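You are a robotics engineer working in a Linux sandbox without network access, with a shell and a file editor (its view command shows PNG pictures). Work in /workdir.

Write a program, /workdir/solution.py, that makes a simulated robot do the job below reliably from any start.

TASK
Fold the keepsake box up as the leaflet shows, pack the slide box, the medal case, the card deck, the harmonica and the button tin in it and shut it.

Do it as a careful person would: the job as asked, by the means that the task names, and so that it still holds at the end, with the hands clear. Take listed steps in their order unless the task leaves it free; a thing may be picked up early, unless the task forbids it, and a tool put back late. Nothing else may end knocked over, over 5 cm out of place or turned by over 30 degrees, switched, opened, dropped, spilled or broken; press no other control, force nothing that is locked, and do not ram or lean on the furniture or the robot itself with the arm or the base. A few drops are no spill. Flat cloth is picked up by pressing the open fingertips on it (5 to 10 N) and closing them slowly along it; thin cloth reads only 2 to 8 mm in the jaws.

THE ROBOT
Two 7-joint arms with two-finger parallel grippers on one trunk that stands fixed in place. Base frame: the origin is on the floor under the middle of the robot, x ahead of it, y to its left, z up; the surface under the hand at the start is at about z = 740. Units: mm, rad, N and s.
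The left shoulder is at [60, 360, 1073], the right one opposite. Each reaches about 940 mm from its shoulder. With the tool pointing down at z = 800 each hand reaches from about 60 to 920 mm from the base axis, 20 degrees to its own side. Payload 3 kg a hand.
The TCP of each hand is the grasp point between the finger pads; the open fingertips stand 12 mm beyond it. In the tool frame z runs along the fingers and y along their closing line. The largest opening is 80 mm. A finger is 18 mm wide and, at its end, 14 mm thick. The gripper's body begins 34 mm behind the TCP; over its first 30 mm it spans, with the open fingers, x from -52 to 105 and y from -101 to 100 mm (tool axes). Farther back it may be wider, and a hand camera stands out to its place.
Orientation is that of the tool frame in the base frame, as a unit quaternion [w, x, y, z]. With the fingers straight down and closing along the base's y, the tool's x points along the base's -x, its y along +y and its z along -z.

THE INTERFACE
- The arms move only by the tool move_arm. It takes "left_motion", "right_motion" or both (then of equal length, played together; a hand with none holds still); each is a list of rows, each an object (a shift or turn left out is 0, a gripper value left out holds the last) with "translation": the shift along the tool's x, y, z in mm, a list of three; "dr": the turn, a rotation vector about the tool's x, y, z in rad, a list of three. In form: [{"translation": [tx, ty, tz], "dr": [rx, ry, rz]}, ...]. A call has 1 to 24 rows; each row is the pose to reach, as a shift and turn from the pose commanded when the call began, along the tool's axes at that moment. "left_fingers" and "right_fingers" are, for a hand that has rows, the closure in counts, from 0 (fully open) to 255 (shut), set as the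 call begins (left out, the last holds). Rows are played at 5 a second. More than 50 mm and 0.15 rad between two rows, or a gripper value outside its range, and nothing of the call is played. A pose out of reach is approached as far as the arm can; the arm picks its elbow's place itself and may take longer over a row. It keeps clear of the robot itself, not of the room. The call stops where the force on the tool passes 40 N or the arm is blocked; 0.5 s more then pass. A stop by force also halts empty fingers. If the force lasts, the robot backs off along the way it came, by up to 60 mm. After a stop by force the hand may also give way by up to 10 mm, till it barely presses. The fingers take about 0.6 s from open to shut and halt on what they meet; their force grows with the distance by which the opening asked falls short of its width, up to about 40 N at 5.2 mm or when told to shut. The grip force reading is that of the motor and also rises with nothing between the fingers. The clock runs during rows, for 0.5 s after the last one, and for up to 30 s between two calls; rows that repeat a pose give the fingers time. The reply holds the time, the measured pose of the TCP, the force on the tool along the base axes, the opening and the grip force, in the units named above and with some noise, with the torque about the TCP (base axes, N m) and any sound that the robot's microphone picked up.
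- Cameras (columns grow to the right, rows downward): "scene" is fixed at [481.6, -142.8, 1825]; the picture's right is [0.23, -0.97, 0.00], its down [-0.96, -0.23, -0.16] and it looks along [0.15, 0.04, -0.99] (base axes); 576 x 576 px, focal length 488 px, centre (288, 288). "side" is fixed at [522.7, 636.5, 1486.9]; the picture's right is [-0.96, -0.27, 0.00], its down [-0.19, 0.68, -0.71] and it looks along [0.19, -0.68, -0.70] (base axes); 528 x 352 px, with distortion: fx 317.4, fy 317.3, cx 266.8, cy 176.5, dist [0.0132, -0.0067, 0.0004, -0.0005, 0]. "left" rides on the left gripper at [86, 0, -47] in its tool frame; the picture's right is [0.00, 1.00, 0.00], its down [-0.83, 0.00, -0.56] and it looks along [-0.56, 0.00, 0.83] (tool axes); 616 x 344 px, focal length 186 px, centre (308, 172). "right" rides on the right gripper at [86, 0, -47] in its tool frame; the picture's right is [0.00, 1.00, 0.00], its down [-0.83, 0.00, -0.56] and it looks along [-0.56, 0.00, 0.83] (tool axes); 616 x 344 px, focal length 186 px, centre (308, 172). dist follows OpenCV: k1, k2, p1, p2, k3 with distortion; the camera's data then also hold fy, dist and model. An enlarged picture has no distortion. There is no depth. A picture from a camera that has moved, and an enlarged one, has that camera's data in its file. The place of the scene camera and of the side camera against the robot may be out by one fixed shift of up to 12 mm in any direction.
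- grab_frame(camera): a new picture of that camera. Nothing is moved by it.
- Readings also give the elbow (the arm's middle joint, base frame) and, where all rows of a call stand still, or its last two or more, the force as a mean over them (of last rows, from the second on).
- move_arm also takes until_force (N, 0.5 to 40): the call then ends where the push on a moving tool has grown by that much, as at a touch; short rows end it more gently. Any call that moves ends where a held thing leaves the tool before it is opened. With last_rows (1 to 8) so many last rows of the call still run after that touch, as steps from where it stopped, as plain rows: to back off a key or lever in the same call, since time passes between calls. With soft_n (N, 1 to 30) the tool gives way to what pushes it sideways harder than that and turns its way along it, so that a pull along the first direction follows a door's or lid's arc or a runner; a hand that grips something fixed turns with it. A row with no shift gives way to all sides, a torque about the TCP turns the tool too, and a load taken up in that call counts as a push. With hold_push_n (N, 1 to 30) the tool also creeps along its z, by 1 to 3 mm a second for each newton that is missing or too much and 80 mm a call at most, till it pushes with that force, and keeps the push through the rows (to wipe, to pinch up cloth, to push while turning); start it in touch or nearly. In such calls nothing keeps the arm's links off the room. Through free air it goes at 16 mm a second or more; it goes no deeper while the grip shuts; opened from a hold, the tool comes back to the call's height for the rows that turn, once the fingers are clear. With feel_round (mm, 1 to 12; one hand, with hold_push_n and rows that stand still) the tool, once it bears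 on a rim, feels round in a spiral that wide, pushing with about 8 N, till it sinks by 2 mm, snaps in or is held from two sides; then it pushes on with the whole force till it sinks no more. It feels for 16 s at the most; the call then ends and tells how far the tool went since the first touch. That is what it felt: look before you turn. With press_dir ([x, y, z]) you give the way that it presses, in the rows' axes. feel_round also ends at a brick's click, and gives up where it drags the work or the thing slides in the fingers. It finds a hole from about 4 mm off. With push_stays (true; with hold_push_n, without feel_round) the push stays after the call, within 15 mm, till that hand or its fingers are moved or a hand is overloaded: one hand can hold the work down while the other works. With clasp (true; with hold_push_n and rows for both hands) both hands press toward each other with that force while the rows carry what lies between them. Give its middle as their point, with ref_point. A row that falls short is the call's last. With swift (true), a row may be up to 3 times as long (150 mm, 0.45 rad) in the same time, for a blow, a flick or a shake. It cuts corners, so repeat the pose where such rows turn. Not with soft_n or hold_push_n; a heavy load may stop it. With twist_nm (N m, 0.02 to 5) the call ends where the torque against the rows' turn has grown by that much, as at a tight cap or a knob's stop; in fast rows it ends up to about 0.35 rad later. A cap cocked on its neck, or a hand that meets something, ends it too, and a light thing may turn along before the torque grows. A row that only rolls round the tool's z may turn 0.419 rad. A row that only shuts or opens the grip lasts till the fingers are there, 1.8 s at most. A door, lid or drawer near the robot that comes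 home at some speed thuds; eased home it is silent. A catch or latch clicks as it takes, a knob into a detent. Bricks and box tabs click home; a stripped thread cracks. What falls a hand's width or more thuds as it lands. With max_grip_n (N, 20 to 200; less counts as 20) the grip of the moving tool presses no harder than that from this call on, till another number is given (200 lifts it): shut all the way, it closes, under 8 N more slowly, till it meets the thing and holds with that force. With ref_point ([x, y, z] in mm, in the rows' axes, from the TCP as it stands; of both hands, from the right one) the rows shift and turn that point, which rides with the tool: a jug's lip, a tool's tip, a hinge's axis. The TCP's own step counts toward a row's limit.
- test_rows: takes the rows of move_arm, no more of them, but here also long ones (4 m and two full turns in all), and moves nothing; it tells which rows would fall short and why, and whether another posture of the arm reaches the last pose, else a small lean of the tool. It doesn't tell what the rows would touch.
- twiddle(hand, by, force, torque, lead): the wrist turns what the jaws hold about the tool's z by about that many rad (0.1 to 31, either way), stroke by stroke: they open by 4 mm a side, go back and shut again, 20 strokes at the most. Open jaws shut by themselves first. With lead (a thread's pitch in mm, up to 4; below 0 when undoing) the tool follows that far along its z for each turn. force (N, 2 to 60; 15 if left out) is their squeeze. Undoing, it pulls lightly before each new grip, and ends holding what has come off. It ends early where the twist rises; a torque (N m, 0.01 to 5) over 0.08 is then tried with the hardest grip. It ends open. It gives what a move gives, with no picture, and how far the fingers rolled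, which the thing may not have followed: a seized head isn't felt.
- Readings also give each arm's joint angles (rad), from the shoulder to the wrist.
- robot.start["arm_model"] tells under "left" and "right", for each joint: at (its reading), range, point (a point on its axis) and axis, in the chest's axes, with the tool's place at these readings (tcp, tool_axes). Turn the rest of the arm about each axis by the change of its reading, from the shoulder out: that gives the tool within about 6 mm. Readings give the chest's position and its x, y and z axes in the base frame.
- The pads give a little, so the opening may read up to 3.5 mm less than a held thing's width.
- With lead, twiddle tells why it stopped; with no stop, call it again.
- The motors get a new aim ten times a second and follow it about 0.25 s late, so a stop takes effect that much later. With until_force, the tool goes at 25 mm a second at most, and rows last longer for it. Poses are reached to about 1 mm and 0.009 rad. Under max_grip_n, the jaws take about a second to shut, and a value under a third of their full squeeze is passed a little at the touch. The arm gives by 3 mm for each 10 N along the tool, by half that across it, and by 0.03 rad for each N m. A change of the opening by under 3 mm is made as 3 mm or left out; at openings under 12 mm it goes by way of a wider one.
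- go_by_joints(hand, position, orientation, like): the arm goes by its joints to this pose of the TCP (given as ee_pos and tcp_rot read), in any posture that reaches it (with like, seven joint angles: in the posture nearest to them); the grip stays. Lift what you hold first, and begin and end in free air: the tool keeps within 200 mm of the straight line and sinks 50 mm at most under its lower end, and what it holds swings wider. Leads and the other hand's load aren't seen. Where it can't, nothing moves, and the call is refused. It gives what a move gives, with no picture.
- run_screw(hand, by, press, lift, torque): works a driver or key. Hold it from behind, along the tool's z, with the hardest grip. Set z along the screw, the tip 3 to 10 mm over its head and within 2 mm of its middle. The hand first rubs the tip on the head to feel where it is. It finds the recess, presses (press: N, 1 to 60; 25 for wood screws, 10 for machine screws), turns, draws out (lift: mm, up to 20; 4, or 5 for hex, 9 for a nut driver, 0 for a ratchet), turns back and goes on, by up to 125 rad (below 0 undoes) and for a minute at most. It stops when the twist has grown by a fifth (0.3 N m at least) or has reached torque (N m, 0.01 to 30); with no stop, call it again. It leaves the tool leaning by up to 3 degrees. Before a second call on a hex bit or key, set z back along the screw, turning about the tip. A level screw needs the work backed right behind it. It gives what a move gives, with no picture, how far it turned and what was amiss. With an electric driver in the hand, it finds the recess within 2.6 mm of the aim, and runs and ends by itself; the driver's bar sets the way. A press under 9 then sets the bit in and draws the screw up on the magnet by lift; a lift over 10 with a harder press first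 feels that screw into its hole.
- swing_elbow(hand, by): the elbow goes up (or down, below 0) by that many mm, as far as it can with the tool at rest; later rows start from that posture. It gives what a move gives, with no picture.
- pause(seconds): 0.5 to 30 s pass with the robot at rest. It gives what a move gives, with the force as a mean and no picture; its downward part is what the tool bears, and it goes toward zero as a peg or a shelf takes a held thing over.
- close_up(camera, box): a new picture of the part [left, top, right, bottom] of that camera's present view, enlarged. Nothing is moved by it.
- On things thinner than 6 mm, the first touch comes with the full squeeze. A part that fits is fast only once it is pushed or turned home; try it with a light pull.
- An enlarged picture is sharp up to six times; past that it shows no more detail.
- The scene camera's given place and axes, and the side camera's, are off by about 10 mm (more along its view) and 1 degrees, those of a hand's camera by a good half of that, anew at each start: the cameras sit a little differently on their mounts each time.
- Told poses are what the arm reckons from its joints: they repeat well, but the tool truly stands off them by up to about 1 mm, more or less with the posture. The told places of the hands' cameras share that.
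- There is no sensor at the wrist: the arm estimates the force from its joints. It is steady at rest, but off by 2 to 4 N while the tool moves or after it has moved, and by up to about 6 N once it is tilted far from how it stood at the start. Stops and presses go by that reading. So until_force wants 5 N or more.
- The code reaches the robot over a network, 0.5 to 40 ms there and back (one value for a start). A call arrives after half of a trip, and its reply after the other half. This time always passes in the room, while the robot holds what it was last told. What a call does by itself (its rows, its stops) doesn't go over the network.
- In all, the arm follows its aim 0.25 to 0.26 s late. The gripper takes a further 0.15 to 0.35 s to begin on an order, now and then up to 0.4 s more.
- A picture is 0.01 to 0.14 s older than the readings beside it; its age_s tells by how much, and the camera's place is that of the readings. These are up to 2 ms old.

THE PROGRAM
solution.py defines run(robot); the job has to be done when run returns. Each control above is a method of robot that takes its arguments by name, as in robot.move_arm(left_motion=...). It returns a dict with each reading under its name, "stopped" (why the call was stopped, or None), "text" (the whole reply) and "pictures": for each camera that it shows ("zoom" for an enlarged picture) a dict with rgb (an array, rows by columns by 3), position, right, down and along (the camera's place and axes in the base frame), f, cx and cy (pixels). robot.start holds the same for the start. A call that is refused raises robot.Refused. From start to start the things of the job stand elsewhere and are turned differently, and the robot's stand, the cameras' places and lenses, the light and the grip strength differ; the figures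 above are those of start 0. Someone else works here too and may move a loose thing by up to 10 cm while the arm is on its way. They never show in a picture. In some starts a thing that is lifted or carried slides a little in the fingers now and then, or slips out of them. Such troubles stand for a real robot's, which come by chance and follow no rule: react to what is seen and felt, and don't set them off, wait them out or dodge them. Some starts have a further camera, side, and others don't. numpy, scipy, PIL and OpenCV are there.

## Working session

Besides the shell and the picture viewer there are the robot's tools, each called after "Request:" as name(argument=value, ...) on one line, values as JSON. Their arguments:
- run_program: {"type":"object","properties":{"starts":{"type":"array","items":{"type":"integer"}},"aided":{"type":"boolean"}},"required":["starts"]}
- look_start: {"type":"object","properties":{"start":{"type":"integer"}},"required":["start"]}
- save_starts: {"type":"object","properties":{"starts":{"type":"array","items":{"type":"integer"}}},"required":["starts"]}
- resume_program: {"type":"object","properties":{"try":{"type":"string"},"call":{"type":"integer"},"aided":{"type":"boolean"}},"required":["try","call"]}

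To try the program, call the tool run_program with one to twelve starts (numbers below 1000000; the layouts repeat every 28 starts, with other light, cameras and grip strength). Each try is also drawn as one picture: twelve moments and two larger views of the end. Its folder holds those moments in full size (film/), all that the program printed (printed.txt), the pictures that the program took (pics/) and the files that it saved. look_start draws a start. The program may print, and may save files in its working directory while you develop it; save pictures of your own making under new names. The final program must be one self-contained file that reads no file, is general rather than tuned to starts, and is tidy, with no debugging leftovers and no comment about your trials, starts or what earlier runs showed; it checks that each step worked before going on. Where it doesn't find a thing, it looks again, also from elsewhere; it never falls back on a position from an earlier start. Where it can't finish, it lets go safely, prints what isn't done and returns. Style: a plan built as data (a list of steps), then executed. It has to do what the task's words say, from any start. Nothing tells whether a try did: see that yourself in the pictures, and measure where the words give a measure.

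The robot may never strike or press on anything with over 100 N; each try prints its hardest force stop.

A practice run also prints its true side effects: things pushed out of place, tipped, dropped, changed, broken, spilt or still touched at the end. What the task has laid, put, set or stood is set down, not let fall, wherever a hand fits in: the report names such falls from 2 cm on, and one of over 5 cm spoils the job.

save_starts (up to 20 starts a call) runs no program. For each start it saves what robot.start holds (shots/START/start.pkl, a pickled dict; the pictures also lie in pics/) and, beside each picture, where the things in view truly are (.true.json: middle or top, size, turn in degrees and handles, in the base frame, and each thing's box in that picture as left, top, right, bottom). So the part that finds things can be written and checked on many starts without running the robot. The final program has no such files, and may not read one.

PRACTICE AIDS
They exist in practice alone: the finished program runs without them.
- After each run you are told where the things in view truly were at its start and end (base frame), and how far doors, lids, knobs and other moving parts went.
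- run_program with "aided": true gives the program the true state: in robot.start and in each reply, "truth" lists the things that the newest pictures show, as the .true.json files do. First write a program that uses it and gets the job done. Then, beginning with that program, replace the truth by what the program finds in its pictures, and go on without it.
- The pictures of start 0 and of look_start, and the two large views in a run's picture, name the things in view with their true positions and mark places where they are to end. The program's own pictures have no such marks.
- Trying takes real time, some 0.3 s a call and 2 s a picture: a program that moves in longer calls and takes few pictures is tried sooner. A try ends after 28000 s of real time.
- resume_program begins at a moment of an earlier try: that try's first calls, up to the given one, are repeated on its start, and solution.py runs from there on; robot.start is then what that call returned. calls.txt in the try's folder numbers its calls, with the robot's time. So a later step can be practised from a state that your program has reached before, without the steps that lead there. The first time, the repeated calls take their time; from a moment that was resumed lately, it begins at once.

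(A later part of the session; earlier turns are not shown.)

Request:
run_program(starts=[5,9,11,13,7,0,10,12,28,36], aided=true)

```text
start 5: the program ran to its end; ended at 1640 s after 1224 calls; force stops 3, the hardest at 43 N; side effects: none; picture: runs/088_start5/film.png
truly, at the start (base frame, mm): keepsake box middle [604.0, -97.0, 741.0], turned -6.0 degrees; slide box middle [520.0, 317.0, 750.0], turned -32.0 degrees; keepsake box inside top [604.0, -95.0, 743.0], turned -6.0 degrees; medal case middle [684.0, 371.0, 750.0], turned -71.0 degrees; card deck middle [502.0, -373.0, 749.0], turned -84.0 degrees; harmonica middle [858.0, -383.0, 749.0], turned 59.0 degrees; button tin middle [606.0, -476.0, 750.0], turned -9.0 degrees; keepsake box left front ear middle [464.0, -216.0, 741.0], turned to -0.0 degrees (shut 90.0, open 0.0); keepsake box wall top middle [588.0, -257.0, 741.0], turned to -0.0 degrees (shut 90.0, open 0.0); keepsake box inner wall middle [585.0, -285.0, 741.0], turned to 0.0 degrees (shut 90.0, open 0.0); keepsake box front wall middle [591.0, -228.0, 741.0], turned to -0.0 degrees (shut 90.0, open 0.0); keepsake box left side middle [477.0, -84.0, 741.0], turned to 0.0 degrees (shut 90.0, open 0.0); keepsake box left back ear middle [490.0, 47.0, 741.0], turned to 0.0 degrees (shut 90.0, open 0.0); keepsake box left lid wing middle [512.0, 176.0, 741.0], turned to 0.0 degrees (shut 90.0, open 0.0); keepsake box back wall middle [616.0, 35.0, 741.0], turned to -0.0 degrees (shut 90.0, open 0.0); keepsake box lid middle [629.0, 161.0, 741.0], turned to 0.0 degrees (shut 90.0, open 0.0)
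truly, at the end (base frame, mm): keepsake box middle [620.0, -218.0, 741.0], turned -1.0 degrees; slide box middle [659.0, -252.0, 753.0], turned -91.0 degrees; keepsake box inside top [620.0, -216.0, 743.0], turned -1.0 degrees; medal case middle [663.0, -171.0, 753.0], turned -91.0 degrees; card deck middle [582.0, -250.0, 752.0], turned 180.0 degrees; harmonica middle [587.0, -147.0, 752.0], turned -1.0 degrees; button tin middle [582.0, -192.0, 753.0], turned 80.0 degrees; keepsake box left front ear middle [547.0, -321.0, 767.0], turned to 89.6 degrees (shut 90.0, open 0.0); keepsake box left side middle [519.0, -217.0, 767.0], turned to 90.0 degrees (shut 90.0, open 0.0); keepsake box left lid wing middle [525.0, -213.0, 771.0], turned to 95.3 degrees (shut 90.0, open 0.0); keepsake box wall top middle [619.0, -321.0, 793.0], turned to 89.8 degrees (shut 90.0, open 0.0); keepsake box front wall middle [619.0, -325.0, 767.0], turned to 89.4 degrees (shut 90.0, open 0.0); keepsake box inner wall middle [619.0, -318.0, 767.0], turned to 89.4 degrees (shut 90.0, open 0.0); keepsake box lid flap middle [619.0, -313.0, 769.0], turned to 86.7 degrees (shut 90.0, open 0.0); keepsake box lid middle [620.0, -211.0, 791.0], turned to 93.0 degrees (shut 90.0, open 0.0); keepsake box right front ear middle [691.0, -322.0, 767.0], turned to 89.6 degrees (shut 90.0, open 0.0)
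truly, parts that move: keepsake box left front ear turns from 90 (shut) to 0 (open) degrees: -0 at the start, -75.9 to 143.6 on the way, 89.6 at the end; keepsake box wall top turns from 90 (shut) to 0 (open) degrees: -0 at the start, -0.2 to 106.4 on the way, 89.8 at the end; keepsake box inner wall turns from 90 (shut) to 0 (open) degrees: 0 at the start, -6.3 to 100.4 on the way, 89.4 at the end; keepsake box front wall turns from 90 (shut) to 0 (open) degrees: -0 at the start, -0.1 to 90.5 on the way, 89.4 at the end; keepsake box left side turns from 90 (shut) to 0 (open) degrees: 0 at the start, 0 to 161.5 on the way, 90 at the end; keepsake box left back ear turns from 90 (shut) to 0 (open) degrees: 0 at the start, -76.3 to 149.6 on the way, 89.5 at the end; keepsake box left lid wing turns from 90 (shut) to 0 (open) degrees: 0 at the start, 0 to 162.8 on the way, 95.3 at the end; keepsake box back wall turns from 90 (shut) to 0 (open) degrees: -0 at the start, -0.2 to 90.5 on the way, 87.6 at the end
DONE call 1224 t 1640 real 2675

start 9: the program ran to its end; ended at 1491 s after 1156 calls; force stops 5, the hardest at 46 N; side effects: none; picture: runs/088_start9/film.png
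truly, at the start (base frame, mm): keepsake box middle [686.0, -140.0, 741.0], turned 17.0 degrees; slide box middle [682.0, 366.0, 750.0], turned 25.0 degrees; keepsake box inside top [685.0, -138.0, 743.0], turned 17.0 degrees; medal case middle [798.0, 274.0, 750.0], turned -54.0 degrees; card deck middle [608.0, -513.0, 749.0], turned -35.0 degrees; harmonica middle [704.0, -427.0, 749.0], turned 4.0 degrees; button tin middle [855.0, -440.0, 750.0], turned 39.0 degrees; keepsake box left front ear middle [604.0, -304.0, 741.0], turned to -0.0 degrees (shut 90.0, open 0.0); keepsake box lid middle [608.0, 107.0, 741.0], turned to 0.0 degrees (shut 90.0, open 0.0); keepsake box left side middle [564.0, -178.0, 741.0], turned to 0.0 degrees (shut 90.0, open 0.0); keepsake box lid flap middle [572.0, 224.0, 741.0], turned to 0.0 degrees (shut 90.0, open 0.0); keepsake box right lid wing middle [719.0, 146.0, 741.0], turned to 0.0 degrees (shut 90.0, open 0.0); keepsake box left lid wing middle [495.0, 76.0, 741.0], turned to 0.0 degrees (shut 90.0, open 0.0); keepsake box back wall middle [646.0, -14.0, 741.0], turned to -0.0 degrees (shut 90.0, open 0.0); keepsake box right back ear middle [767.0, 24.0, 741.0], turned to 0.0 degrees (shut 90.0, open 0.0); keepsake box left back ear middle [525.0, -52.0, 741.0], turned to 0.0 degrees (shut 90.0, open 0.0)
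truly, at the end (base frame, mm): keepsake box middle [644.0, -199.0, 741.0], turned 3.0 degrees; slide box middle [678.0, -252.0, 753.0], turned -97.0 degrees; keepsake box inside top [644.0, -197.0, 743.0], turned 3.0 degrees; medal case middle [692.0, -179.0, 753.0], turned -99.0 degrees; card deck middle [605.0, -244.0, 752.0], turned 0.0 degrees; harmonica middle [605.0, -150.0, 752.0], turned 28.0 degrees; button tin middle [607.0, -191.0, 753.0], turned 133.0 degrees; keepsake box left front ear middle [577.0, -306.0, 767.0], turned to 89.6 degrees (shut 90.0, open 0.0); keepsake box left side middle [543.0, -204.0, 767.0], turned to 89.1 degrees (shut 90.0, open 0.0); keepsake box lid flap middle [648.0, -261.0, 858.0], turned to 56.5 degrees (shut 90.0, open 0.0); keepsake box left lid wing middle [549.0, -169.0, 809.0], turned to 99.5 degrees (shut 90.0, open 0.0); keepsake box wall top middle [650.0, -302.0, 793.0], turned to 89.4 degrees (shut 90.0, open 0.0); keepsake box front wall middle [650.0, -306.0, 767.0], turned to 89.4 degrees (shut 90.0, open 0.0); keepsake box inner wall middle [650.0, -299.0, 768.0], turned to 89.8 degrees (shut 90.0, open 0.0); keepsake box left back ear middle [543.0, -129.0, 767.0], turned to 171.2 degrees (shut 90.0, open 0.0); keepsake box lid middle [642.0, -152.0, 825.0], turned to 103.7 degrees (shut 90.0, open 0.0)
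truly, parts that move: keepsake box left front ear turns from 90 (shut) to 0 (open) degrees: -0 at the start, -75.4 to 144.9 on the way, 89.6 at the end; keepsake box lid turns from 90 (shut) to 0 (open) degrees: 0 at the start, 0 to 125.3 on the way, 103.7 at the end; keepsake box left side turns from 90 (shut) to 0 (open) degrees: 0 at the start, 0 to 161.4 on the way, 89.1 at the end; keepsake box lid flap turns from 90 (shut) to 0 (open) degrees: 0 at the start, 0 to 99 on the way, 56.5 at the end; keepsake box right lid wing turns from 90 (shut) to 0 (open) degrees: 0 at the start, 0 to 162.7 on the way, 101.2 at the end; keepsake box left lid wing turns from 90 (shut) to 0 (open) degrees: 0 at the start, -3.8 to 159 on the way, 99.5 at the end; keepsake box back wall turns from 90 (shut) to 0 (open) degrees: -0 at the start, -0.3 to 87.2 on the way, 39.2 at the end; keepsake box right back ear turns from 90 (shut) to 0 (open) degrees: 0 at the start, -78.4 to 172 on the way, 169 at the end
GAVE UP press the lid shut the lid does not stay shut call 1154 t 1487

start 11: the program ran to its end; ended at 1602 s after 1209 calls; force stops 2, the hardest at 40 N; side effects: none; picture: runs/088_start11/film.png
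truly, at the start (base frame, mm): keepsake box middle [648.0, -28.0, 741.0], turned 12.0 degrees; slide box middle [778.0, 350.0, 750.0], turned 24.0 degrees; keepsake box inside top [647.0, -26.0, 743.0], turned 12.0 degrees; medal case middle [816.0, 471.0, 750.0], turned 131.0 degrees; card deck middle [936.0, -364.0, 749.0], turned -176.0 degrees; harmonica middle [667.0, -432.0, 749.0], turned 163.0 degrees; button tin middle [753.0, -316.0, 750.0], turned -52.0 degrees; keepsake box left lid wing middle [479.0, 206.0, 741.0], turned to 0.0 degrees (shut 90.0, open 0.0); keepsake box left front ear middle [550.0, -183.0, 741.0], turned to -0.0 degrees (shut 90.0, open 0.0); keepsake box lid middle [595.0, 226.0, 741.0], turned to -0.0 degrees (shut 90.0, open 0.0); keepsake box left back ear middle [497.0, 76.0, 741.0], turned to 0.0 degrees (shut 90.0, open 0.0); keepsake box back wall middle [621.0, 102.0, 741.0], turned to -0.0 degrees (shut 90.0, open 0.0); keepsake box left side middle [523.0, -53.0, 741.0], turned to 0.0 degrees (shut 90.0, open 0.0); keepsake box lid flap middle [570.0, 346.0, 741.0], turned to 0.0 degrees (shut 90.0, open 0.0); keepsake box wall top middle [680.0, -185.0, 741.0], turned to -0.0 degrees (shut 90.0, open 0.0); keepsake box front wall middle [675.0, -157.0, 741.0], turned to -0.0 degrees (shut 90.0, open 0.0)
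truly, at the end (base frame, mm): keepsake box middle [621.0, -226.0, 741.0], turned 1.0 degrees; slide box middle [661.0, -259.0, 753.0], turned -89.0 degrees; keepsake box inside top [621.0, -224.0, 743.0], turned 1.0 degrees; medal case middle [664.0, -177.0, 753.0], turned 90.0 degrees; card deck middle [583.0, -259.0, 752.0], turned 180.0 degrees; harmonica middle [585.0, -154.0, 752.0], turned -180.0 degrees; button tin middle [581.0, -200.0, 753.0], turned 39.0 degrees; keepsake box left front ear middle [550.0, -330.0, 766.0], turned to 89.6 degrees (shut 90.0, open 0.0); keepsake box left side middle [520.0, -227.0, 767.0], turned to 91.0 degrees (shut 90.0, open 0.0); keepsake box left lid wing middle [526.0, -223.0, 771.0], turned to 95.6 degrees (shut 90.0, open 0.0); keepsake box wall top middle [622.0, -329.0, 793.0], turned to 89.6 degrees (shut 90.0, open 0.0); keepsake box front wall middle [622.0, -333.0, 767.0], turned to 89.4 degrees (shut 90.0, open 0.0); keepsake box lid flap middle [622.0, -321.0, 770.0], turned to 86.8 degrees (shut 90.0, open 0.0); keepsake box inner wall middle [622.0, -325.0, 767.0], turned to 89.6 degrees (shut 90.0, open 0.0); keepsake box lid middle [621.0, -219.0, 792.0], turned to 92.9 degrees (shut 90.0, open 0.0); keepsake box left back ear middle [548.0, -123.0, 766.0], turned to 89.5 degrees (shut 90.0, open 0.0)
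truly, parts that move: keepsake box left lid wing turns from 90 (shut) to 0 (open) degrees: 0 at the start, -0.9 to 163.7 on the way, 95.6 at the end; keepsake box left front ear turns from 90 (shut) to 0 (open) degrees: -0 at the start, -77.1 to 141.9 on the way, 89.6 at the end; keepsake box lid turns from 90 (shut) to 0 (open) degrees: -0 at the start, -1.4 to 92.9 on the way, 92.9 at the end; keepsake box left back ear turns from 90 (shut) to 0 (open) degrees: 0 at the start, -77.6 to 149.9 on the way, 89.5 at the end; keepsake box back wall turns from 90 (shut) to 0 (open) degrees: -0 at the start, -0.2 to 90.5 on the way, 87.6 at the end; keepsake box left side turns from 90 (shut) to 0 (open) degrees: 0 at the start, 0 to 161.9 on the way, 91 at the end; keepsake box lid flap turns from 90 (shut) to 0 (open) degrees: 0 at the start, 0 to 101.6 on the way, 86.8 at the end; keepsake box wall top turns from 90 (shut) to 0 (open) degrees: -0 at the start, -0.2 to 103.4 on the way, 89.6 at the end
DONE call 1209 t 1602 real 2647

start 13: the program ran to its end; ended at 1493 s after 1186 calls; force stops 3, the hardest at 47 N; side effects: none; picture: runs/088_start13/film.png
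truly, at the start (base frame, mm): keepsake box middle [662.0, -2.0, 741.0], turned 4.0 degrees; slide box middle [644.0, 477.0, 750.0], turned 56.0 degrees; keepsake box inside top [662.0, -1.0, 743.0], turned 4.0 degrees; medal case middle [775.0, 505.0, 750.0], turned -126.0 degrees; card deck middle [663.0, -400.0, 749.0], turned 33.0 degrees; harmonica middle [857.0, -293.0, 749.0], turned -40.0 degrees; button tin middle [776.0, -458.0, 750.0], turned -173.0 degrees; keepsake box lid middle [645.0, 256.0, 741.0], turned to 0.0 degrees (shut 90.0, open 0.0); keepsake box back wall middle [653.0, 130.0, 741.0], turned to -0.0 degrees (shut 90.0, open 0.0); keepsake box right lid wing middle [762.0, 267.0, 741.0], turned to 0.0 degrees (shut 90.0, open 0.0); keepsake box left lid wing middle [528.0, 252.0, 741.0], turned to 0.0 degrees (shut 90.0, open 0.0); keepsake box right back ear middle [780.0, 137.0, 741.0], turned to 0.0 degrees (shut 90.0, open 0.0); keepsake box left back ear middle [527.0, 121.0, 741.0], turned to 0.0 degrees (shut 90.0, open 0.0); keepsake box lid flap middle [637.0, 379.0, 741.0], turned to 0.0 degrees (shut 90.0, open 0.0); keepsake box left front ear middle [543.0, -143.0, 741.0], turned to -0.0 degrees (shut 90.0, open 0.0); keepsake box inner wall middle [674.0, -192.0, 741.0], turned to 0.0 degrees (shut 90.0, open 0.0)
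truly, at the end (base frame, mm): keepsake box middle [618.0, -219.0, 741.0], turned 0.0 degrees; slide box middle [656.0, -255.0, 753.0], turned -90.0 degrees; keepsake box inside top [618.0, -217.0, 743.0], turned 0.0 degrees; medal case middle [662.0, -173.0, 753.0], turned 90.0 degrees; card deck middle [581.0, -252.0, 752.0], turned 0.0 degrees; harmonica middle [585.0, -147.0, 752.0], turned 0.0 degrees; button tin middle [580.0, -195.0, 753.0], turned -83.0 degrees; keepsake box left front ear middle [546.0, -322.0, 767.0], turned to 89.6 degrees (shut 90.0, open 0.0); keepsake box left side middle [517.0, -218.0, 767.0], turned to 89.3 degrees (shut 90.0, open 0.0); keepsake box left lid wing middle [523.0, -215.0, 771.0], turned to 93.7 degrees (shut 90.0, open 0.0); keepsake box wall top middle [618.0, -322.0, 793.0], turned to 89.5 degrees (shut 90.0, open 0.0); keepsake box front wall middle [618.0, -326.0, 767.0], turned to 89.4 degrees (shut 90.0, open 0.0); keepsake box lid flap middle [618.0, -314.0, 770.0], turned to 86.8 degrees (shut 90.0, open 0.0); keepsake box inner wall middle [618.0, -318.0, 767.0], turned to 89.7 degrees (shut 90.0, open 0.0); keepsake box lid middle [618.0, -212.0, 792.0], turned to 92.9 degrees (shut 90.0, open 0.0); keepsake box right front ear middle [690.0, -322.0, 767.0], turned to 89.6 degrees (shut 90.0, open 0.0)
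truly, parts that move: keepsake box lid turns from 90 (shut) to 0 (open) degrees: 0 at the start, 0 to 92.9 on the way, 92.9 at the end; keepsake box back wall turns from 90 (shut) to 0 (open) degrees: -0 at the start, -0.3 to 90.5 on the way, 87.6 at the end; keepsake box right lid wing turns from 90 (shut) to 0 (open) degrees: 0 at the start, 0 to 162 on the way, 94.5 at the end; keepsake box left lid wing turns from 90 (shut) to 0 (open) degrees: 0 at the start, -2.7 to 161.4 on the way, 93.7 at the end; keepsake box right back ear turns from 90 (shut) to 0 (open) degrees: 0 at the start, -78.6 to 150.3 on the way, 89.5 at the end; keepsake box left back ear turns from 90 (shut) to 0 (open) degrees: 0 at the start, -77.6 to 149.6 on the way, 89.5 at the end; keepsake box lid flap turns from 90 (shut) to 0 (open) degrees: 0 at the start, 0 to 103.8 on the way, 86.8 at the end; keepsake box left front ear turns from 90 (shut) to 0 (open) degrees: -0 at the start, -77.2 to 144.9 on the way, 89.6 at the end
DONE call 1186 t 1493 real 2518

start 7: the program ran to its end; ended at 1759 s after 1371 calls; force stops 5, the hardest at 44 N; side effects: none; picture: runs/088_start7/film.png
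truly, at the start (base frame, mm): keepsake box middle [644.0, -73.0, 741.0], turned -16.0 degrees; slide box middle [607.0, 364.0, 750.0], turned 142.0 degrees; keepsake box inside top [644.0, -71.0, 743.0], turned -16.0 degrees; medal case middle [882.0, 461.0, 750.0], turned -152.0 degrees; card deck middle [563.0, -369.0, 749.0], turned -25.0 degrees; harmonica middle [747.0, -418.0, 749.0], turned 15.0 degrees; button tin middle [903.0, -253.0, 750.0], turned 36.0 degrees; keepsake box left lid wing middle [603.0, 212.0, 741.0], turned to 0.0 degrees (shut 90.0, open 0.0); keepsake box inner wall middle [592.0, -255.0, 741.0], turned to 0.0 degrees (shut 90.0, open 0.0); keepsake box lid middle [715.0, 177.0, 741.0], turned to 0.0 degrees (shut 90.0, open 0.0); keepsake box wall top middle [600.0, -228.0, 741.0], turned to -0.0 degrees (shut 90.0, open 0.0); keepsake box lid flap middle [748.0, 294.0, 741.0], turned to 0.0 degrees (shut 90.0, open 0.0); keepsake box front wall middle [608.0, -200.0, 741.0], turned to -0.0 degrees (shut 90.0, open 0.0); keepsake box left front ear middle [485.0, -166.0, 741.0], turned to -0.0 degrees (shut 90.0, open 0.0); keepsake box left back ear middle [557.0, 89.0, 741.0], turned to 0.0 degrees (shut 90.0, open 0.0); keepsake box back wall middle [680.0, 54.0, 741.0], turned to -0.0 degrees (shut 90.0, open 0.0)
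truly, at the end (base frame, mm): keepsake box middle [817.0, -166.0, 741.0], turned 4.0 degrees; slide box middle [843.0, -220.0, 753.0], turned 83.0 degrees; keepsake box inside top [817.0, -164.0, 743.0], turned 4.0 degrees; medal case middle [859.0, -148.0, 753.0], turned 81.0 degrees; card deck middle [769.0, -215.0, 752.0], turned 0.0 degrees; harmonica middle [778.0, -118.0, 752.0], turned 30.0 degrees; button tin middle [775.0, -163.0, 753.0], turned 118.0 degrees
truly, parts that move: keepsake box left lid wing turns from 90 (shut) to 0 (open) degrees: 0 at the start, 0 to 164.7 on the way, 111.1 at the end; keepsake box inner wall turns from 90 (shut) to 0 (open) degrees: 0 at the start, -6.4 to 107.8 on the way, 90.1 at the end; keepsake box lid turns from 90 (shut) to 0 (open) degrees: 0 at the start, 0 to 112.8 on the way, 108.9 at the end; keepsake box wall top turns from 90 (shut) to 0 (open) degrees: -0 at the start, -0.2 to 99.8 on the way, 89.1 at the end; keepsake box lid flap turns from 90 (shut) to 0 (open) degrees: 0 at the start, 0 to 102.2 on the way, 57.2 at the end; keepsake box front wall turns from 90 (shut) to 0 (open) degrees: -0 at the start, -0.1 to 90.5 on the way, 89.4 at the end; keepsake box left front ear turns from 90 (shut) to 0 (open) degrees: -0 at the start, -75.3 to 143.1 on the way, 89.6 at the end; keepsake box left back ear turns from 90 (shut) to 0 (open) degrees: 0 at the start, -75.8 to 172 on the way, 172 at the end
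GAVE UP press the lid shut the lid does not stay shut call 1369 t 1754

start 0: the program ran to its end; ended at 1489 s after 1196 calls; force stops 3, the hardest at 44 N; side effects: none; picture: runs/088_start0/film.png
truly, at the start (base frame, mm): keepsake box middle [678.0, -171.0, 741.0], turned 12.0 degrees; slide box middle [614.0, 346.0, 750.0], turned 165.0 degrees; keepsake box inside top [678.0, -169.0, 743.0], turned 12.0 degrees; medal case middle [750.0, 326.0, 750.0], turned -110.0 degrees; card deck middle [568.0, -459.0, 749.0], turned -84.0 degrees; harmonica middle [729.0, -497.0, 749.0], turned 48.0 degrees; button tin middle [844.0, -459.0, 750.0], turned 35.0 degrees; keepsake box left lid wing middle [510.0, 63.0, 741.0], turned to 0.0 degrees (shut 90.0, open 0.0); keepsake box lid middle [626.0, 83.0, 741.0], turned to 0.0 degrees (shut 90.0, open 0.0); keepsake box left back ear middle [527.0, -68.0, 741.0], turned to 0.0 degrees (shut 90.0, open 0.0); keepsake box back wall middle [652.0, -41.0, 741.0], turned to -0.0 degrees (shut 90.0, open 0.0); keepsake box lid flap middle [601.0, 203.0, 741.0], turned to 0.0 degrees (shut 90.0, open 0.0); keepsake box right lid wing middle [740.0, 110.0, 741.0], turned to 0.0 degrees (shut 90.0, open 0.0); keepsake box left front ear middle [581.0, -326.0, 741.0], turned to -0.0 degrees (shut 90.0, open 0.0); keepsake box left side middle [554.0, -197.0, 741.0], turned to 0.0 degrees (shut 90.0, open 0.0); keepsake box right back ear middle [776.0, -16.0, 741.0], turned to 0.0 degrees (shut 90.0, open 0.0)
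truly, at the end (base frame, mm): keepsake box middle [605.0, -26.0, 741.0], turned -1.0 degrees; slide box middle [619.0, 470.0, 750.0], turned -180.0 degrees; keepsake box inside top [605.0, -25.0, 743.0], turned -1.0 degrees; medal case middle [650.0, 14.0, 753.0], turned 89.0 degrees; card deck middle [568.0, -459.0, 749.0], turned -84.0 degrees; harmonica middle [688.0, -345.0, 753.0], turned 60.0 degrees; button tin middle [844.0, -459.0, 750.0], turned 35.0 degrees; keepsake box left lid wing middle [516.0, 239.0, 762.0], turned to 94.4 degrees (shut 90.0, open 0.0); keepsake box lid flap middle [615.0, 343.0, 761.0], turned to 65.8 degrees (shut 90.0, open 0.0); keepsake box lid middle [612.0, 233.0, 742.0], turned to -0.0 degrees (shut 90.0, open 0.0); keepsake box left front ear middle [531.0, -128.0, 766.0], turned to 89.6 degrees (shut 90.0, open 0.0); keepsake box wall top middle [603.0, -130.0, 793.0], turned to 89.9 degrees (shut 90.0, open 0.0); keepsake box front wall middle [603.0, -133.0, 767.0], turned to 89.4 degrees (shut 90.0, open 0.0); keepsake box left back ear middle [536.0, 81.0, 766.0], turned to 86.1 degrees (shut 90.0, open 0.0); keepsake box inner wall middle [603.0, -126.0, 767.0], turned to 89.3 degrees (shut 90.0, open 0.0); keepsake box right lid wing middle [706.0, 234.0, 762.0], turned to 98.1 degrees (shut 90.0, open 0.0)
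truly, parts that move: keepsake box left lid wing turns from 90 (shut) to 0 (open) degrees: 0 at the start, -2 to 161.2 on the way, 94.4 at the end; keepsake box lid turns from 90 (shut) to 0 (open) degrees: 0 at the start, 0 to 1.1 on the way, -0 at the end; keepsake box left back ear turns from 90 (shut) to 0 (open) degrees: 0 at the start, -72.9 to 150.8 on the way, 86.1 at the end; keepsake box back wall turns from 90 (shut) to 0 (open) degrees: -0 at the start, -0.2 to 2.2 on the way, 0 at the end; keepsake box lid flap turns from 90 (shut) to 0 (open) degrees: 0 at the start, 0 to 113.7 on the way, 65.8 at the end; keepsake box right lid wing turns from 90 (shut) to 0 (open) degrees: 0 at the start, 0 to 164.5 on the way, 98.1 at the end; keepsake box left front ear turns from 90 (shut) to 0 (open) degrees: -0 at the start, -72.5 to 143.3 on the way, 89.6 at the end; keepsake box left side turns from 90 (shut) to 0 (open) degrees: 0 at the start, 0 to 160.5 on the way, 91.5 at the end
GAVE UP pack the harmonica the harmonica is not in the box call 1192 t 1482

start 10: the program ran to its end; ended at 1544 s after 1119 calls; force stops 0; side effects: none; picture: runs/088_start10/film.png
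truly, at the start (base frame, mm): keepsake box middle [622.0, -43.0, 741.0], turned -4.0 degrees; slide box middle [656.0, 464.0, 750.0], turned 52.0 degrees; keepsake box inside top [622.0, -42.0, 743.0], turned -4.0 degrees; medal case middle [811.0, 419.0, 750.0], turned -10.0 degrees; card deck middle [537.0, -503.0, 749.0], turned -175.0 degrees; harmonica middle [652.0, -360.0, 749.0], turned 114.0 degrees; button tin middle [883.0, -291.0, 750.0], turned -138.0 degrees; keepsake box inner wall middle [607.0, -232.0, 741.0], turned to 0.0 degrees (shut 90.0, open 0.0); keepsake box left front ear middle [485.0, -166.0, 741.0], turned to -0.0 degrees (shut 90.0, open 0.0); keepsake box wall top middle [610.0, -204.0, 741.0], turned to -0.0 degrees (shut 90.0, open 0.0); keepsake box left back ear middle [505.0, 97.0, 741.0], turned to 0.0 degrees (shut 90.0, open 0.0); keepsake box back wall middle [632.0, 88.0, 741.0], turned to -0.0 degrees (shut 90.0, open 0.0); keepsake box front wall middle [612.0, -175.0, 741.0], turned to -0.0 degrees (shut 90.0, open 0.0); keepsake box left lid wing middle [524.0, 227.0, 741.0], turned to 0.0 degrees (shut 90.0, open 0.0); keepsake box lid middle [641.0, 215.0, 741.0], turned to 0.0 degrees (shut 90.0, open 0.0); keepsake box left side middle [495.0, -34.0, 741.0], turned to 0.0 degrees (shut 90.0, open 0.0)
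truly, at the end (base frame, mm): keepsake box middle [623.0, -212.0, 741.0], turned 0.0 degrees; slide box middle [660.0, -249.0, 753.0], turned -89.0 degrees; keepsake box inside top [623.0, -211.0, 743.0], turned 0.0 degrees; medal case middle [665.0, -167.0, 753.0], turned -90.0 degrees; card deck middle [583.0, -247.0, 752.0], turned -180.0 degrees; harmonica middle [588.0, -141.0, 752.0], turned -180.0 degrees; button tin middle [581.0, -187.0, 753.0], turned -48.0 degrees; keepsake box left front ear middle [551.0, -316.0, 767.0], turned to 89.6 degrees (shut 90.0, open 0.0); keepsake box left side middle [521.0, -213.0, 767.0], turned to 89.3 degrees (shut 90.0, open 0.0); keepsake box left lid wing middle [527.0, -209.0, 771.0], turned to 95.0 degrees (shut 90.0, open 0.0); keepsake box wall top middle [624.0, -316.0, 793.0], turned to 89.7 degrees (shut 90.0, open 0.0); keepsake box front wall middle [624.0, -319.0, 767.0], turned to 89.4 degrees (shut 90.0, open 0.0); keepsake box lid flap middle [624.0, -308.0, 770.0], turned to 86.9 degrees (shut 90.0, open 0.0); keepsake box inner wall middle [624.0, -312.0, 767.0], turned to 89.5 degrees (shut 90.0, open 0.0); keepsake box lid middle [623.0, -205.0, 792.0], turned to 92.8 degrees (shut 90.0, open 0.0); keepsake box right front ear middle [696.0, -315.0, 767.0], turned to 89.6 degrees (shut 90.0, open 0.0)
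truly, parts that move: keepsake box inner wall turns from 90 (shut) to 0 (open) degrees: 0 at the start, -6.2 to 107.1 on the way, 89.5 at the end; keepsake box left front ear turns from 90 (shut) to 0 (open) degrees: -0 at the start, -77.5 to 143.8 on the way, 89.6 at the end; keepsake box wall top turns from 90 (shut) to 0 (open) degrees: -0 at the start, -0.2 to 104.7 on the way, 89.7 at the end; keepsake box left back ear turns from 90 (shut) to 0 (open) degrees: 0 at the start, -77.9 to 150.1 on the way, 89.5 at the end; keepsake box back wall turns from 90 (shut) to 0 (open) degrees: -0 at the start, -0.1 to 90.5 on the way, 87.6 at the end; keepsake box front wall turns from 90 (shut) to 0 (open) degrees: -0 at the start, -0 to 90.5 on the way, 89.4 at the end; keepsake box left lid wing turns from 90 (shut) to 0 (open) degrees: 0 at the start, 0 to 162.7 on the way, 95 at the end; keepsake box lid turns from 90 (shut) to 0 (open) degrees: 0 at the start, 0 to 92.8 on the way, 92.8 at the end
DONE call 1119 t 1544 real 2630

start 12: the program ran to its end; ended at 1570 s after 1181 calls; force stops 1, the hardest at 46 N; side effects: none; picture: runs/088_start12/film.png
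truly, at the start (base frame, mm): keepsake box middle [708.0, 6.0, 741.0], turned -173.0 degrees; slide box middle [570.0, 421.0, 750.0], turned 119.0 degrees; keepsake box inside top [708.0, 4.0, 743.0], turned -173.0 degrees; medal case middle [722.0, 385.0, 750.0], turned 34.0 degrees; card deck middle [524.0, -358.0, 749.0], turned 102.0 degrees; harmonica middle [511.0, -193.0, 749.0], turned 77.0 degrees; button tin middle [907.0, -398.0, 750.0], turned 85.0 degrees; keepsake box right lid wing middle [623.0, -269.0, 741.0], turned to 0.0 degrees (shut 90.0, open 0.0); keepsake box right front ear middle [566.0, 122.0, 741.0], turned to -0.0 degrees (shut 90.0, open 0.0); keepsake box lid middle [739.0, -252.0, 741.0], turned to 0.0 degrees (shut 90.0, open 0.0); keepsake box right back ear middle [598.0, -140.0, 741.0], turned to 0.0 degrees (shut 90.0, open 0.0); keepsake box inner wall middle [685.0, 194.0, 741.0], turned to 0.0 degrees (shut 90.0, open 0.0); keepsake box wall top middle [688.0, 166.0, 741.0], turned to -0.0 degrees (shut 90.0, open 0.0); keepsake box front wall middle [692.0, 137.0, 741.0], turned to -0.0 degrees (shut 90.0, open 0.0); keepsake box lid flap middle [754.0, -373.0, 741.0], turned to 0.0 degrees (shut 90.0, open 0.0); keepsake box right side middle [582.0, -10.0, 741.0], turned to 0.0 degrees (shut 90.0, open 0.0)
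truly, at the end (base frame, mm): keepsake box middle [514.0, 366.0, 741.0], turned -180.0 degrees; slide box middle [553.0, 398.0, 753.0], turned 90.0 degrees; keepsake box inside top [514.0, 365.0, 743.0], turned -180.0 degrees; medal case middle [556.0, 319.0, 753.0], turned -90.0 degrees; card deck middle [475.0, 398.0, 752.0], turned 179.0 degrees; harmonica middle [480.0, 293.0, 752.0], turned 0.0 degrees; button tin middle [471.0, 338.0, 753.0], turned 175.0 degrees; keepsake box right side middle [413.0, 366.0, 767.0], turned to 90.6 degrees (shut 90.0, open 0.0); keepsake box right front ear middle [442.0, 470.0, 767.0], turned to 89.6 degrees (shut 90.0, open 0.0); keepsake box wall top middle [514.0, 470.0, 793.0], turned to 90.4 degrees (shut 90.0, open 0.0); keepsake box inner wall middle [514.0, 466.0, 767.0], turned to 88.8 degrees (shut 90.0, open 0.0); keepsake box right back ear middle [441.0, 261.0, 767.0], turned to 86.0 degrees (shut 90.0, open 0.0); keepsake box front wall middle [514.0, 473.0, 767.0], turned to 89.4 degrees (shut 90.0, open 0.0); keepsake box right lid wing middle [418.0, 166.0, 862.0], turned to 93.6 degrees (shut 90.0, open 0.0); keepsake box left front ear middle [586.0, 470.0, 767.0], turned to 89.6 degrees (shut 90.0, open 0.0); keepsake box back wall middle [514.0, 237.0, 754.0], turned to 29.1 degrees (shut 90.0, open 0.0)
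truly, parts that move: keepsake box right lid wing turns from 90 (shut) to 0 (open) degrees: 0 at the start, 0 to 160.1 on the way, 93.6 at the end; keepsake box right front ear turns from 90 (shut) to 0 (open) degrees: -0 at the start, -77.1 to 143.6 on the way, 89.6 at the end; keepsake box lid turns from 90 (shut) to 0 (open) degrees: 0 at the start, 0 to 61.6 on the way, 22.8 at the end; keepsake box right back ear turns from 90 (shut) to 0 (open) degrees: 0 at the start, -77.5 to 149.3 on the way, 86 at the end; keepsake box inner wall turns from 90 (shut) to 0 (open) degrees: 0 at the start, -6 to 99.2 on the way, 88.8 at the end; keepsake box wall top turns from 90 (shut) to 0 (open) degrees: -0 at the start, -0.2 to 106.7 on the way, 90.4 at the end; keepsake box front wall turns from 90 (shut) to 0 (open) degrees: -0 at the start, -0 to 90.5 on the way, 89.4 at the end; keepsake box lid flap turns from 90 (shut) to 0 (open) degrees: 0 at the start, 0 to 100.2 on the way, 46 at the end
GAVE UP bring the lid down and tuck its flap in the blank is lost from sight call 1179 t 1566

start 28: the program ran to its end; ended at 1526 s after 1164 calls; force stops 4, the hardest at 49 N; side effects: none; picture: runs/088_start28/film.png
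truly, at the start (base frame, mm): keepsake box middle [678.0, -171.0, 741.0], turned 12.0 degrees; slide box middle [614.0, 346.0, 750.0], turned 165.0 degrees; keepsake box inside top [678.0, -169.0, 743.0], turned 12.0 degrees; medal case middle [750.0, 326.0, 750.0], turned -110.0 degrees; card deck middle [568.0, -459.0, 749.0], turned -84.0 degrees; harmonica middle [729.0, -497.0, 749.0], turned 48.0 degrees; button tin middle [844.0, -459.0, 750.0], turned 35.0 degrees; keepsake box left lid wing middle [510.0, 63.0, 741.0], turned to 0.0 degrees (shut 90.0, open 0.0); keepsake box lid flap middle [601.0, 203.0, 741.0], turned to 0.0 degrees (shut 90.0, open 0.0); keepsake box lid middle [626.0, 83.0, 741.0], turned to 0.0 degrees (shut 90.0, open 0.0); keepsake box left back ear middle [527.0, -68.0, 741.0], turned to 0.0 degrees (shut 90.0, open 0.0); keepsake box back wall middle [652.0, -41.0, 741.0], turned to -0.0 degrees (shut 90.0, open 0.0); keepsake box right lid wing middle [740.0, 110.0, 741.0], turned to 0.0 degrees (shut 90.0, open 0.0); keepsake box right back ear middle [776.0, -16.0, 741.0], turned to 0.0 degrees (shut 90.0, open 0.0)
truly, at the end (base frame, mm): keepsake box middle [622.0, -221.0, 741.0], turned 0.0 degrees; slide box middle [662.0, -257.0, 753.0], turned 90.0 degrees; keepsake box inside top [622.0, -219.0, 743.0], turned 0.0 degrees; medal case middle [666.0, -177.0, 753.0], turned 90.0 degrees; card deck middle [582.0, -254.0, 752.0], turned -180.0 degrees; harmonica middle [588.0, -150.0, 752.0], turned 0.0 degrees; button tin middle [581.0, -193.0, 753.0], turned 125.0 degrees; keepsake box left front ear middle [549.0, -324.0, 767.0], turned to 89.6 degrees (shut 90.0, open 0.0); keepsake box left side middle [520.0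, -221.0, 767.0], turned to 89.3 degrees (shut 90.0, open 0.0); keepsake box left lid wing middle [526.0, -217.0, 772.0], turned to 93.3 degrees (shut 90.0, open 0.0); keepsake box wall top middle [622.0, -325.0, 793.0], turned to 89.5 degrees (shut 90.0, open 0.0); keepsake box front wall middle [622.0, -328.0, 767.0], turned to 89.4 degrees (shut 90.0, open 0.0); keepsake box lid flap middle [622.0, -316.0, 770.0], turned to 87.0 degrees (shut 90.0, open 0.0); keepsake box inner wall middle [622.0, -321.0, 767.0], turned to 89.7 degrees (shut 90.0, open 0.0); keepsake box lid middle [622.0, -214.0, 792.0], turned to 92.7 degrees (shut 90.0, open 0.0); keepsake box left back ear middle [549.0, -117.0, 767.0], turned to 89.5 degrees (shut 90.0, open 0.0)
truly, parts that move: keepsake box left lid wing turns from 90 (shut) to 0 (open) degrees: 0 at the start, -3.1 to 159.5 on the way, 93.3 at the end; keepsake box lid flap turns from 90 (shut) to 0 (open) degrees: 0 at the start, 0 to 115.1 on the way, 87 at the end; keepsake box lid turns from 90 (shut) to 0 (open) degrees: 0 at the start, 0 to 92.7 on the way, 92.7 at the end; keepsake box left back ear turns from 90 (shut) to 0 (open) degrees: 0 at the start, -75.8 to 151.5 on the way, 89.5 at the end; keepsake box back wall turns from 90 (shut) to 0 (open) degrees: -0 at the start, -0.4 to 90.5 on the way, 87.6 at the end; keepsake box right lid wing turns from 90 (shut) to 0 (open) degrees: 0 at the start, 0 to 166.1 on the way, 97.7 at the end; keepsake box right back ear turns from 90 (shut) to 0 (open) degrees: 0 at the start, -77.8 to 150.9 on the way, 89.5 at the end; keepsake box left side turns from 90 (shut) to 0 (open) degrees: 0 at the start, 0 to 161.4 on the way, 89.3 at the end
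DONE call 1164 t 1526 real 2526

start 36: the program ran to its end; ended at 1687 s after 1192 calls; force stops 2, the hardest at 40 N; side effects: none; picture: runs/088_start36/film.png
truly, at the start (base frame, mm): keepsake box middle [633.0, -10.0, 741.0], turned 8.0 degrees; slide box middle [917.0, 392.0, 750.0], turned -144.0 degrees; keepsake box inside top [633.0, -8.0, 743.0], turned 8.0 degrees; medal case middle [715.0, 524.0, 750.0], turned 117.0 degrees; card deck middle [579.0, -421.0, 749.0], turned 144.0 degrees; harmonica middle [792.0, -394.0, 749.0], turned 56.0 degrees; button tin middle [554.0, -308.0, 750.0], turned 148.0 degrees; keepsake box left front ear middle [526.0, -159.0, 741.0], turned to -0.0 degrees (shut 90.0, open 0.0); keepsake box inner wall middle [660.0, -197.0, 741.0], turned to 0.0 degrees (shut 90.0, open 0.0); keepsake box wall top middle [656.0, -169.0, 741.0], turned to -0.0 degrees (shut 90.0, open 0.0); keepsake box lid middle [596.0, 247.0, 741.0], turned to 0.0 degrees (shut 90.0, open 0.0); keepsake box front wall middle [652.0, -141.0, 741.0], turned to -0.0 degrees (shut 90.0, open 0.0); keepsake box back wall middle [614.0, 121.0, 741.0], turned to -0.0 degrees (shut 90.0, open 0.0); keepsake box left lid wing middle [480.0, 234.0, 741.0], turned to 0.0 degrees (shut 90.0, open 0.0); keepsake box right lid wing middle [712.0, 267.0, 741.0], turned to 0.0 degrees (shut 90.0, open 0.0); keepsake box left back ear middle [489.0, 103.0, 741.0], turned to 0.0 degrees (shut 90.0, open 0.0)
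truly, at the end (base frame, mm): keepsake box middle [615.0, -239.0, 741.0], turned 3.0 degrees; slide box middle [655.0, -274.0, 753.0], turned 93.0 degrees; keepsake box inside top [615.0, -237.0, 743.0], turned 3.0 degrees; medal case middle [657.0, -191.0, 753.0], turned 93.0 degrees; card deck middle [579.0, -274.0, 752.0], turned -177.0 degrees; harmonica middle [579.0, -170.0, 752.0], turned 2.0 degrees; button tin middle [574.0, -212.0, 753.0], turned -119.0 degrees; keepsake box left front ear middle [548.0, -345.0, 767.0], turned to 89.6 degrees (shut 90.0, open 0.0); keepsake box left side middle [514.0, -244.0, 767.0], turned to 89.9 degrees (shut 90.0, open 0.0); keepsake box left lid wing middle [520.0, -240.0, 771.0], turned to 94.7 degrees (shut 90.0, open 0.0); keepsake box wall top middle [620.0, -342.0, 793.0], turned to 89.2 degrees (shut 90.0, open 0.0); keepsake box front wall middle [621.0, -345.0, 767.0], turned to 89.4 degrees (shut 90.0, open 0.0); keepsake box lid flap middle [620.0, -334.0, 769.0], turned to 86.8 degrees (shut 90.0, open 0.0); keepsake box inner wall middle [620.0, -338.0, 768.0], turned to 90.0 degrees (shut 90.0, open 0.0); keepsake box lid middle [615.0, -232.0, 792.0], turned to 92.9 degrees (shut 90.0, open 0.0); keepsake box left back ear middle [537.0, -139.0, 767.0], turned to 89.5 degrees (shut 90.0, open 0.0)
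truly, parts that move: keepsake box left front ear turns from 90 (shut) to 0 (open) degrees: -0 at the start, -77.3 to 144.1 on the way, 89.6 at the end; keepsake box inner wall turns from 90 (shut) to 0 (open) degrees: 0 at the start, 0 to 109.6 on the way, 90 at the end; keepsake box wall top turns from 90 (shut) to 0 (open) degrees: -0 at the start, -0.2 to 97.4 on the way, 89.2 at the end; keepsake box lid turns from 90 (shut) to 0 (open) degrees: 0 at the start, -0.1 to 92.9 on the way, 92.9 at the end; keepsake box front wall turns from 90 (shut) to 0 (open) degrees: -0 at the start, -0.1 to 90.5 on the way, 89.4 at the end; keepsake box back wall turns from 90 (shut) to 0 (open) degrees: -0 at the start, -0.3 to 90.5 on the way, 87.6 at the end; keepsake box left lid wing turns from 90 (shut) to 0 (open) degrees: 0 at the start, -3.1 to 161.8 on the way, 94.7 at the end; keepsake box right lid wing turns from 90 (shut) to 0 (open) degrees: 0 at the start, 0 to 165.3 on the way, 96.5 at the end
DONE call 1192 t 1687 real 2773
```

```bash
cd /workdir; for s in 9 7; do echo "=== $s"; awk '/STEP 22/{p=1} p' runs/088_start$s/log.txt | cut -c1-260 | head -70; done
```

```text
=== 9
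#1072 1356s STEP 22 draw the box along (real 2153)
#1075 1360s   measure ok [0.93] 0.0s at 617 -48 -0.2 err 0.9 -2.1 -0.2 | FW=92/89 WT=92/90 IW=90/89 FL=53/nan NS=91/90 nfe=87/90 nbe=88/84 NW=94/nan FS=92/90 ffe=87/90 fbe=83/86 FWg=98/nan
#1084 1375s   measure ok [0.91] 0.0s at 620 -207 -0.1 err -0.2 -2.3 -0.1 | FW=93/89 WT=92/89 IW=90/90 FL=53/nan NS=91/90 nfe=88/90 nbe=88/84 NW=94/nan FS=91/90 ffe=88/90 fbe=83/86 FWg=98/nan
#1084 1375s STEP 23 raise the back wall and the lid (real 2179)
#1087 1378s   measure ok [0.93] 0.0s at 621 -206 0.0 err 1.2 -0.9 0.0 | FW=93/nan WT=92/nan IW=90/nan FL=53/56 NS=91/90 nfe=88/nan nbe=88/84 NW=94/93 FS=91/90 ffe=88/nan fbe=83/86 FWg=97/96
#1099 1410s   measure ok [0.86, 0.95] 0.2s at 619 -222 0.2 err 0.4 -3.1 0.2 | FW=92/nan WT=92/nan IW=90/nan BW=86/83 LID=3/5 FL=47/49 NS=90/90 nfe=88/nan nbe=87/89 NW=94/93 FS=92/90 ffe=87/nan fbe=83/89 FWg=97/96
#1102 1412s   measure ok [0.94] 0.1s at 620 -223 0.1 err 0.5 -4.2 0.1 | FW=93/nan WT=92/89 IW=90/nan BW=86/83 LID=2/5 FL=47/49 NS=90/90 nfe=89/nan nbe=87/89 NW=94/93 FS=92/nan ffe=88/nan fbe=83/89 FWg=97/96
#1102 1412s STEP 24 bring the lid down and tuck its flap in (real 2272)
#1121 1439s   measure ok [0.41, 0.4, 0.63, 0.61] 0.4s at 621 -253 -1.5 err 0.0 -3.0 0.5 | FW=93/nan WT=92/nan IW=90/nan BW=88/44 LID=52/100 FL=87/56 NS=90/nan nfe=88/90 nbe=87/168 NW=94/100 FS=92/89 ffe=88/nan fbe=83/167 FWg=97/101
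#1124 1442s   measure ok [0.68, 0.75, 0.64, 0.74, 0.65, 0.75] 0.5s at 621 -254 -1.6 err -0.1 -3.6 0.4 | FW=94/nan WT=92/nan IW=90/nan BW=88/43 LID=92/100 FL=87/56 NS=91/nan nfe=89/90 nbe=87/168 NW=94/100 FS=93/89 ffe=88/nan fbe=83/167 FWg=97/101
#1124 1442s STEP 25 press the lid shut (real 2341)
#1126 1446s   STOP move_arm stopped in row 7 (right hand): the force on the tool changed by as much as was asked; the comma | T 633 -246 2 FW=89 WT=89 IW=90 BW=37 LID=125 FL=91 nfe=90 ffe=90 fbe=172
#1134 1459s   measure ok [0.64, 0.65, 0.53, 0.45, 0.52] 0.4s at 633 -251 1.3 err 0.3 -5.0 0.3 | FW=95/89 WT=92/89 IW=90/90 BW=88/nan LID=56/101 FL=87/56 NS=91/89 nfe=90/90 nbe=87/170 NW=94/99 FS=93/nan ffe=88/nan fbe=83/nan FWg=97/nan
#1141 1471s   measure ok [0.27, 0.22, 0.51, 0.69] 0.4s at 642 -224 2.3 err 0.2 -1.0 0.3 | FW=94/89 WT=92/89 IW=90/90 BW=88/nan LID=58/104 FL=87/56 NS=91/89 nfe=90/90 nbe=87/171 NW=94/100 FS=93/nan ffe=87/nan fbe=83/nan FWg=97/nan
#1144 1473s   measure ok [0.67, 0.65, 0.7, 0.65, 0.59, 0.65] 0.4s at 643 -227 2.7 err 0.5 -4.4 0.7 | FW=95/89 WT=92/89 IW=90/90 BW=88/nan LID=64/104 FL=87/56 NS=91/89 nfe=90/90 nbe=87/171 NW=94/100 FS=93/nan ffe=88/nan fbe=83/nan FWg=97/nan
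#1151 1485s   measure ok [0.23, 0.19, 0.55, 0.68] 0.4s at 645 -199 2.9 err 1.3 -0.4 -0.1 | FW=94/89 WT=92/89 IW=90/90 BW=88/nan LID=58/104 FL=87/56 NS=92/89 nfe=90/90 nbe=87/nan NW=94/100 FS=93/nan ffe=87/90 fbe=83/nan FWg=97/nan
#1154 1487s   measure ok [0.66, 0.67, 0.5, 0.49, 0.5, 0.51, 0.52] 0.5s at 645 -204 3.2 err 1.3 -4.8 0.2 | FW=95/89 WT=92/89 IW=90/90 BW=88/nan LID=53/104 FL=87/56 NS=92/89 nfe=91/90 nbe=87/171 NW=94/100 FS=93/nan ffe=88/nan fbe=83/nan FWg=97/nan
#1154 1487s GAVE UP the lid does not stay shut
#1154 1487s  > let_go
#1156 1492s  < let_go T 644 -199 3 FW=89 WT=89 IW=90 LID=104 FL=56 NS=89 nfe=90 nbe=171 NW=100
=== 7
#1287 1620s STEP 22 draw the box along (real 2602)
#1290 1624s   measure ok [0.98] 0.0s at 603 -29 -0.3 err 0.3 0.2 -0.3 | FW=89/89 WT=93/90 IW=90/89 FL=53/nan NS=89/90 nfe=85/90 nbe=88/83 NW=97/nan FS=92/90 ffe=84/90 fbe=85/86 FWg=95/nan
#1299 1638s   measure ok [1.0] 0.0s at 620 -206 -0.2 err 0.5 -0.9 -0.2 | FW=90/89 WT=92/89 IW=90/90 FL=53/nan NS=89/90 nfe=85/90 nbe=88/83 NW=97/nan FS=92/90 ffe=84/90 fbe=85/86 FWg=95/nan
#1299 1638s STEP 23 raise the back wall and the lid (real 2627)
#1302 1642s   measure ok [0.98] 0.0s at 621 -206 -0.0 err 1.8 -1.5 -0.0 | FW=90/nan WT=92/nan IW=90/nan FL=54/56 NS=89/90 nfe=85/nan nbe=88/83 NW=97/98 FS=92/90 ffe=84/nan fbe=85/86 FWg=96/94
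#1314 1675s   measure ok [0.96] 0.1s at 621 -220 -0.0 err 0.3 1.3 -0.0 | FW=87/nan WT=92/89 IW=90/nan BW=85/82 LID=0/5 FL=47/49 NS=89/89 nfe=85/nan nbe=87/89 NW=97/98 FS=92/nan ffe=84/nan fbe=85/89 FWg=96/94
#1314 1675s STEP 24 bring the lid down and tuck its flap in (real 2706)
#1333 1702s   measure ok [0.62, 0.57, 0.61, 0.74, 0.62, 0.74] 0.4s at 619 -239 -0.9 err 0.6 1.7 0.1 | FW=86/nan WT=92/nan IW=90/nan BW=88/58 LID=96/83 FL=87/57 NS=89/nan nfe=85/90 nbe=87/164 NW=97/103 FS=93/89 ffe=84/nan fbe=85/166 FWg=96/100
#1336 1704s   measure ok [0.61, 0.76, 0.62, 0.76, 0.72, 0.78] 0.4s at 619 -231 -0.9 err 0.9 10.2 0.1 | FW=77/nan WT=92/nan IW=90/nan BW=80/58 LID=94/83 FL=87/57 NS=89/nan nfe=85/90 nbe=87/164 NW=97/103 FS=94/89 ffe=84/nan fbe=85/166 FWg=96/100
#1336 1704s STEP 25 press the lid shut (real 2768)
#1338 1708s   STOP move_arm stopped in row 7 (right hand): the force on the tool changed by as much as was asked; the comma | T 717 -227 2 FW=89 WT=89 IW=90 BW=51 FL=71 NS=89 nfe=90 nbe=172 NW=109
#1346 1722s   measure ok [0.03, 0.01, 0.86, 0.9, 0.86, 0.91] 0.5s at 718 -213 2.0 err 1.1 13.0 -0.0 | FW=74/89 WT=91/89 IW=90/90 BW=85/nan LID=54/88 FL=87/58 NS=89/89 nfe=85/90 nbe=87/163 NW=97/104 FS=95/nan ffe=84/nan fbe=85/nan FWg=96/nan
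#1349 1725s   measure ok [0.91, 0.9] 0.1s at 717 -213 2.2 err 0.5 13.4 0.2 | FW=73/89 WT=91/89 IW=90/90 BW=83/nan LID=57/88 FL=90/58 NS=90/89 nfe=85/90 nbe=87/163 NW=97/104 FS=94/nan ffe=84/nan fbe=85/nan FWg=96/nan
#1351 1730s   STOP move_arm stopped in row 7 (right hand): the force on the tool changed by as much as was asked; the comma | T 812 -180 3 FW=89 WT=89 IW=90 LID=113 FL=73 NS=89 nfe=90 nbe=172 NW=109
#1356 1737s   measure ok [0.01, 0.03, 0.0, 0.88, 0.88, 0.86, 0.88] 0.5s at 811 -166 3.5 err 0.0 14.8 0.5 | FW=72/89 WT=91/89 IW=90/90 BW=87/nan LID=57/91 FL=88/58 NS=90/89 nfe=85/90 nbe=87/165 NW=97/103 FS=95/nan ffe=84/nan fbe=85/nan FWg=96/nan
#1359 1741s   measure ok [0.89] 0.1s at 811 -165 3.4 err -0.3 16.0 0.4 | FW=70/89 WT=91/89 IW=90/90 BW=86/nan LID=60/91 FL=88/58 NS=90/89 nfe=85/90 nbe=87/165 NW=97/103 FS=94/nan ffe=84/nan fbe=85/nan FWg=96/nan
#1361 1744s   STOP move_arm stopped in row 4 (right hand): the force on the tool changed by as much as was asked; the comma | T 817 -166 4 FW=89 WT=89 IW=90 LID=109 FL=57 NS=89 nfe=90 NW=111 ffe=90
#1366 1752s   measure ok [0.41, 0.34, 0.86, 0.81, 0.87, 0.81] 0.4s at 816 -150 4.1 err -0.9 16.3 0.1 | FW=70/89 WT=90/89 IW=90/90 BW=88/nan LID=83/109 FL=87/57 NS=91/89 nfe=85/90 nbe=87/172 NW=97/111 FS=94/nan ffe=84/nan fbe=85/nan FWg=96/nan
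#1369 1754s   measure ok [0.86, 0.86, 0.86] 0.3s at 816 -150 4.2 err -0.7 16.3 0.2 | FW=70/89 WT=90/89 IW=90/90 BW=87/nan LID=83/109 FL=87/57 NS=91/89 nfe=85/90 nbe=87/172 NW=97/111 FS=94/nan ffe=84/nan fbe=85/nan FWg=96/nan
#1369 1754s GAVE UP the lid does not stay shut
#1369 1754s  > let_go
#1371 1759s  < let_go T 817 -166 4 
```

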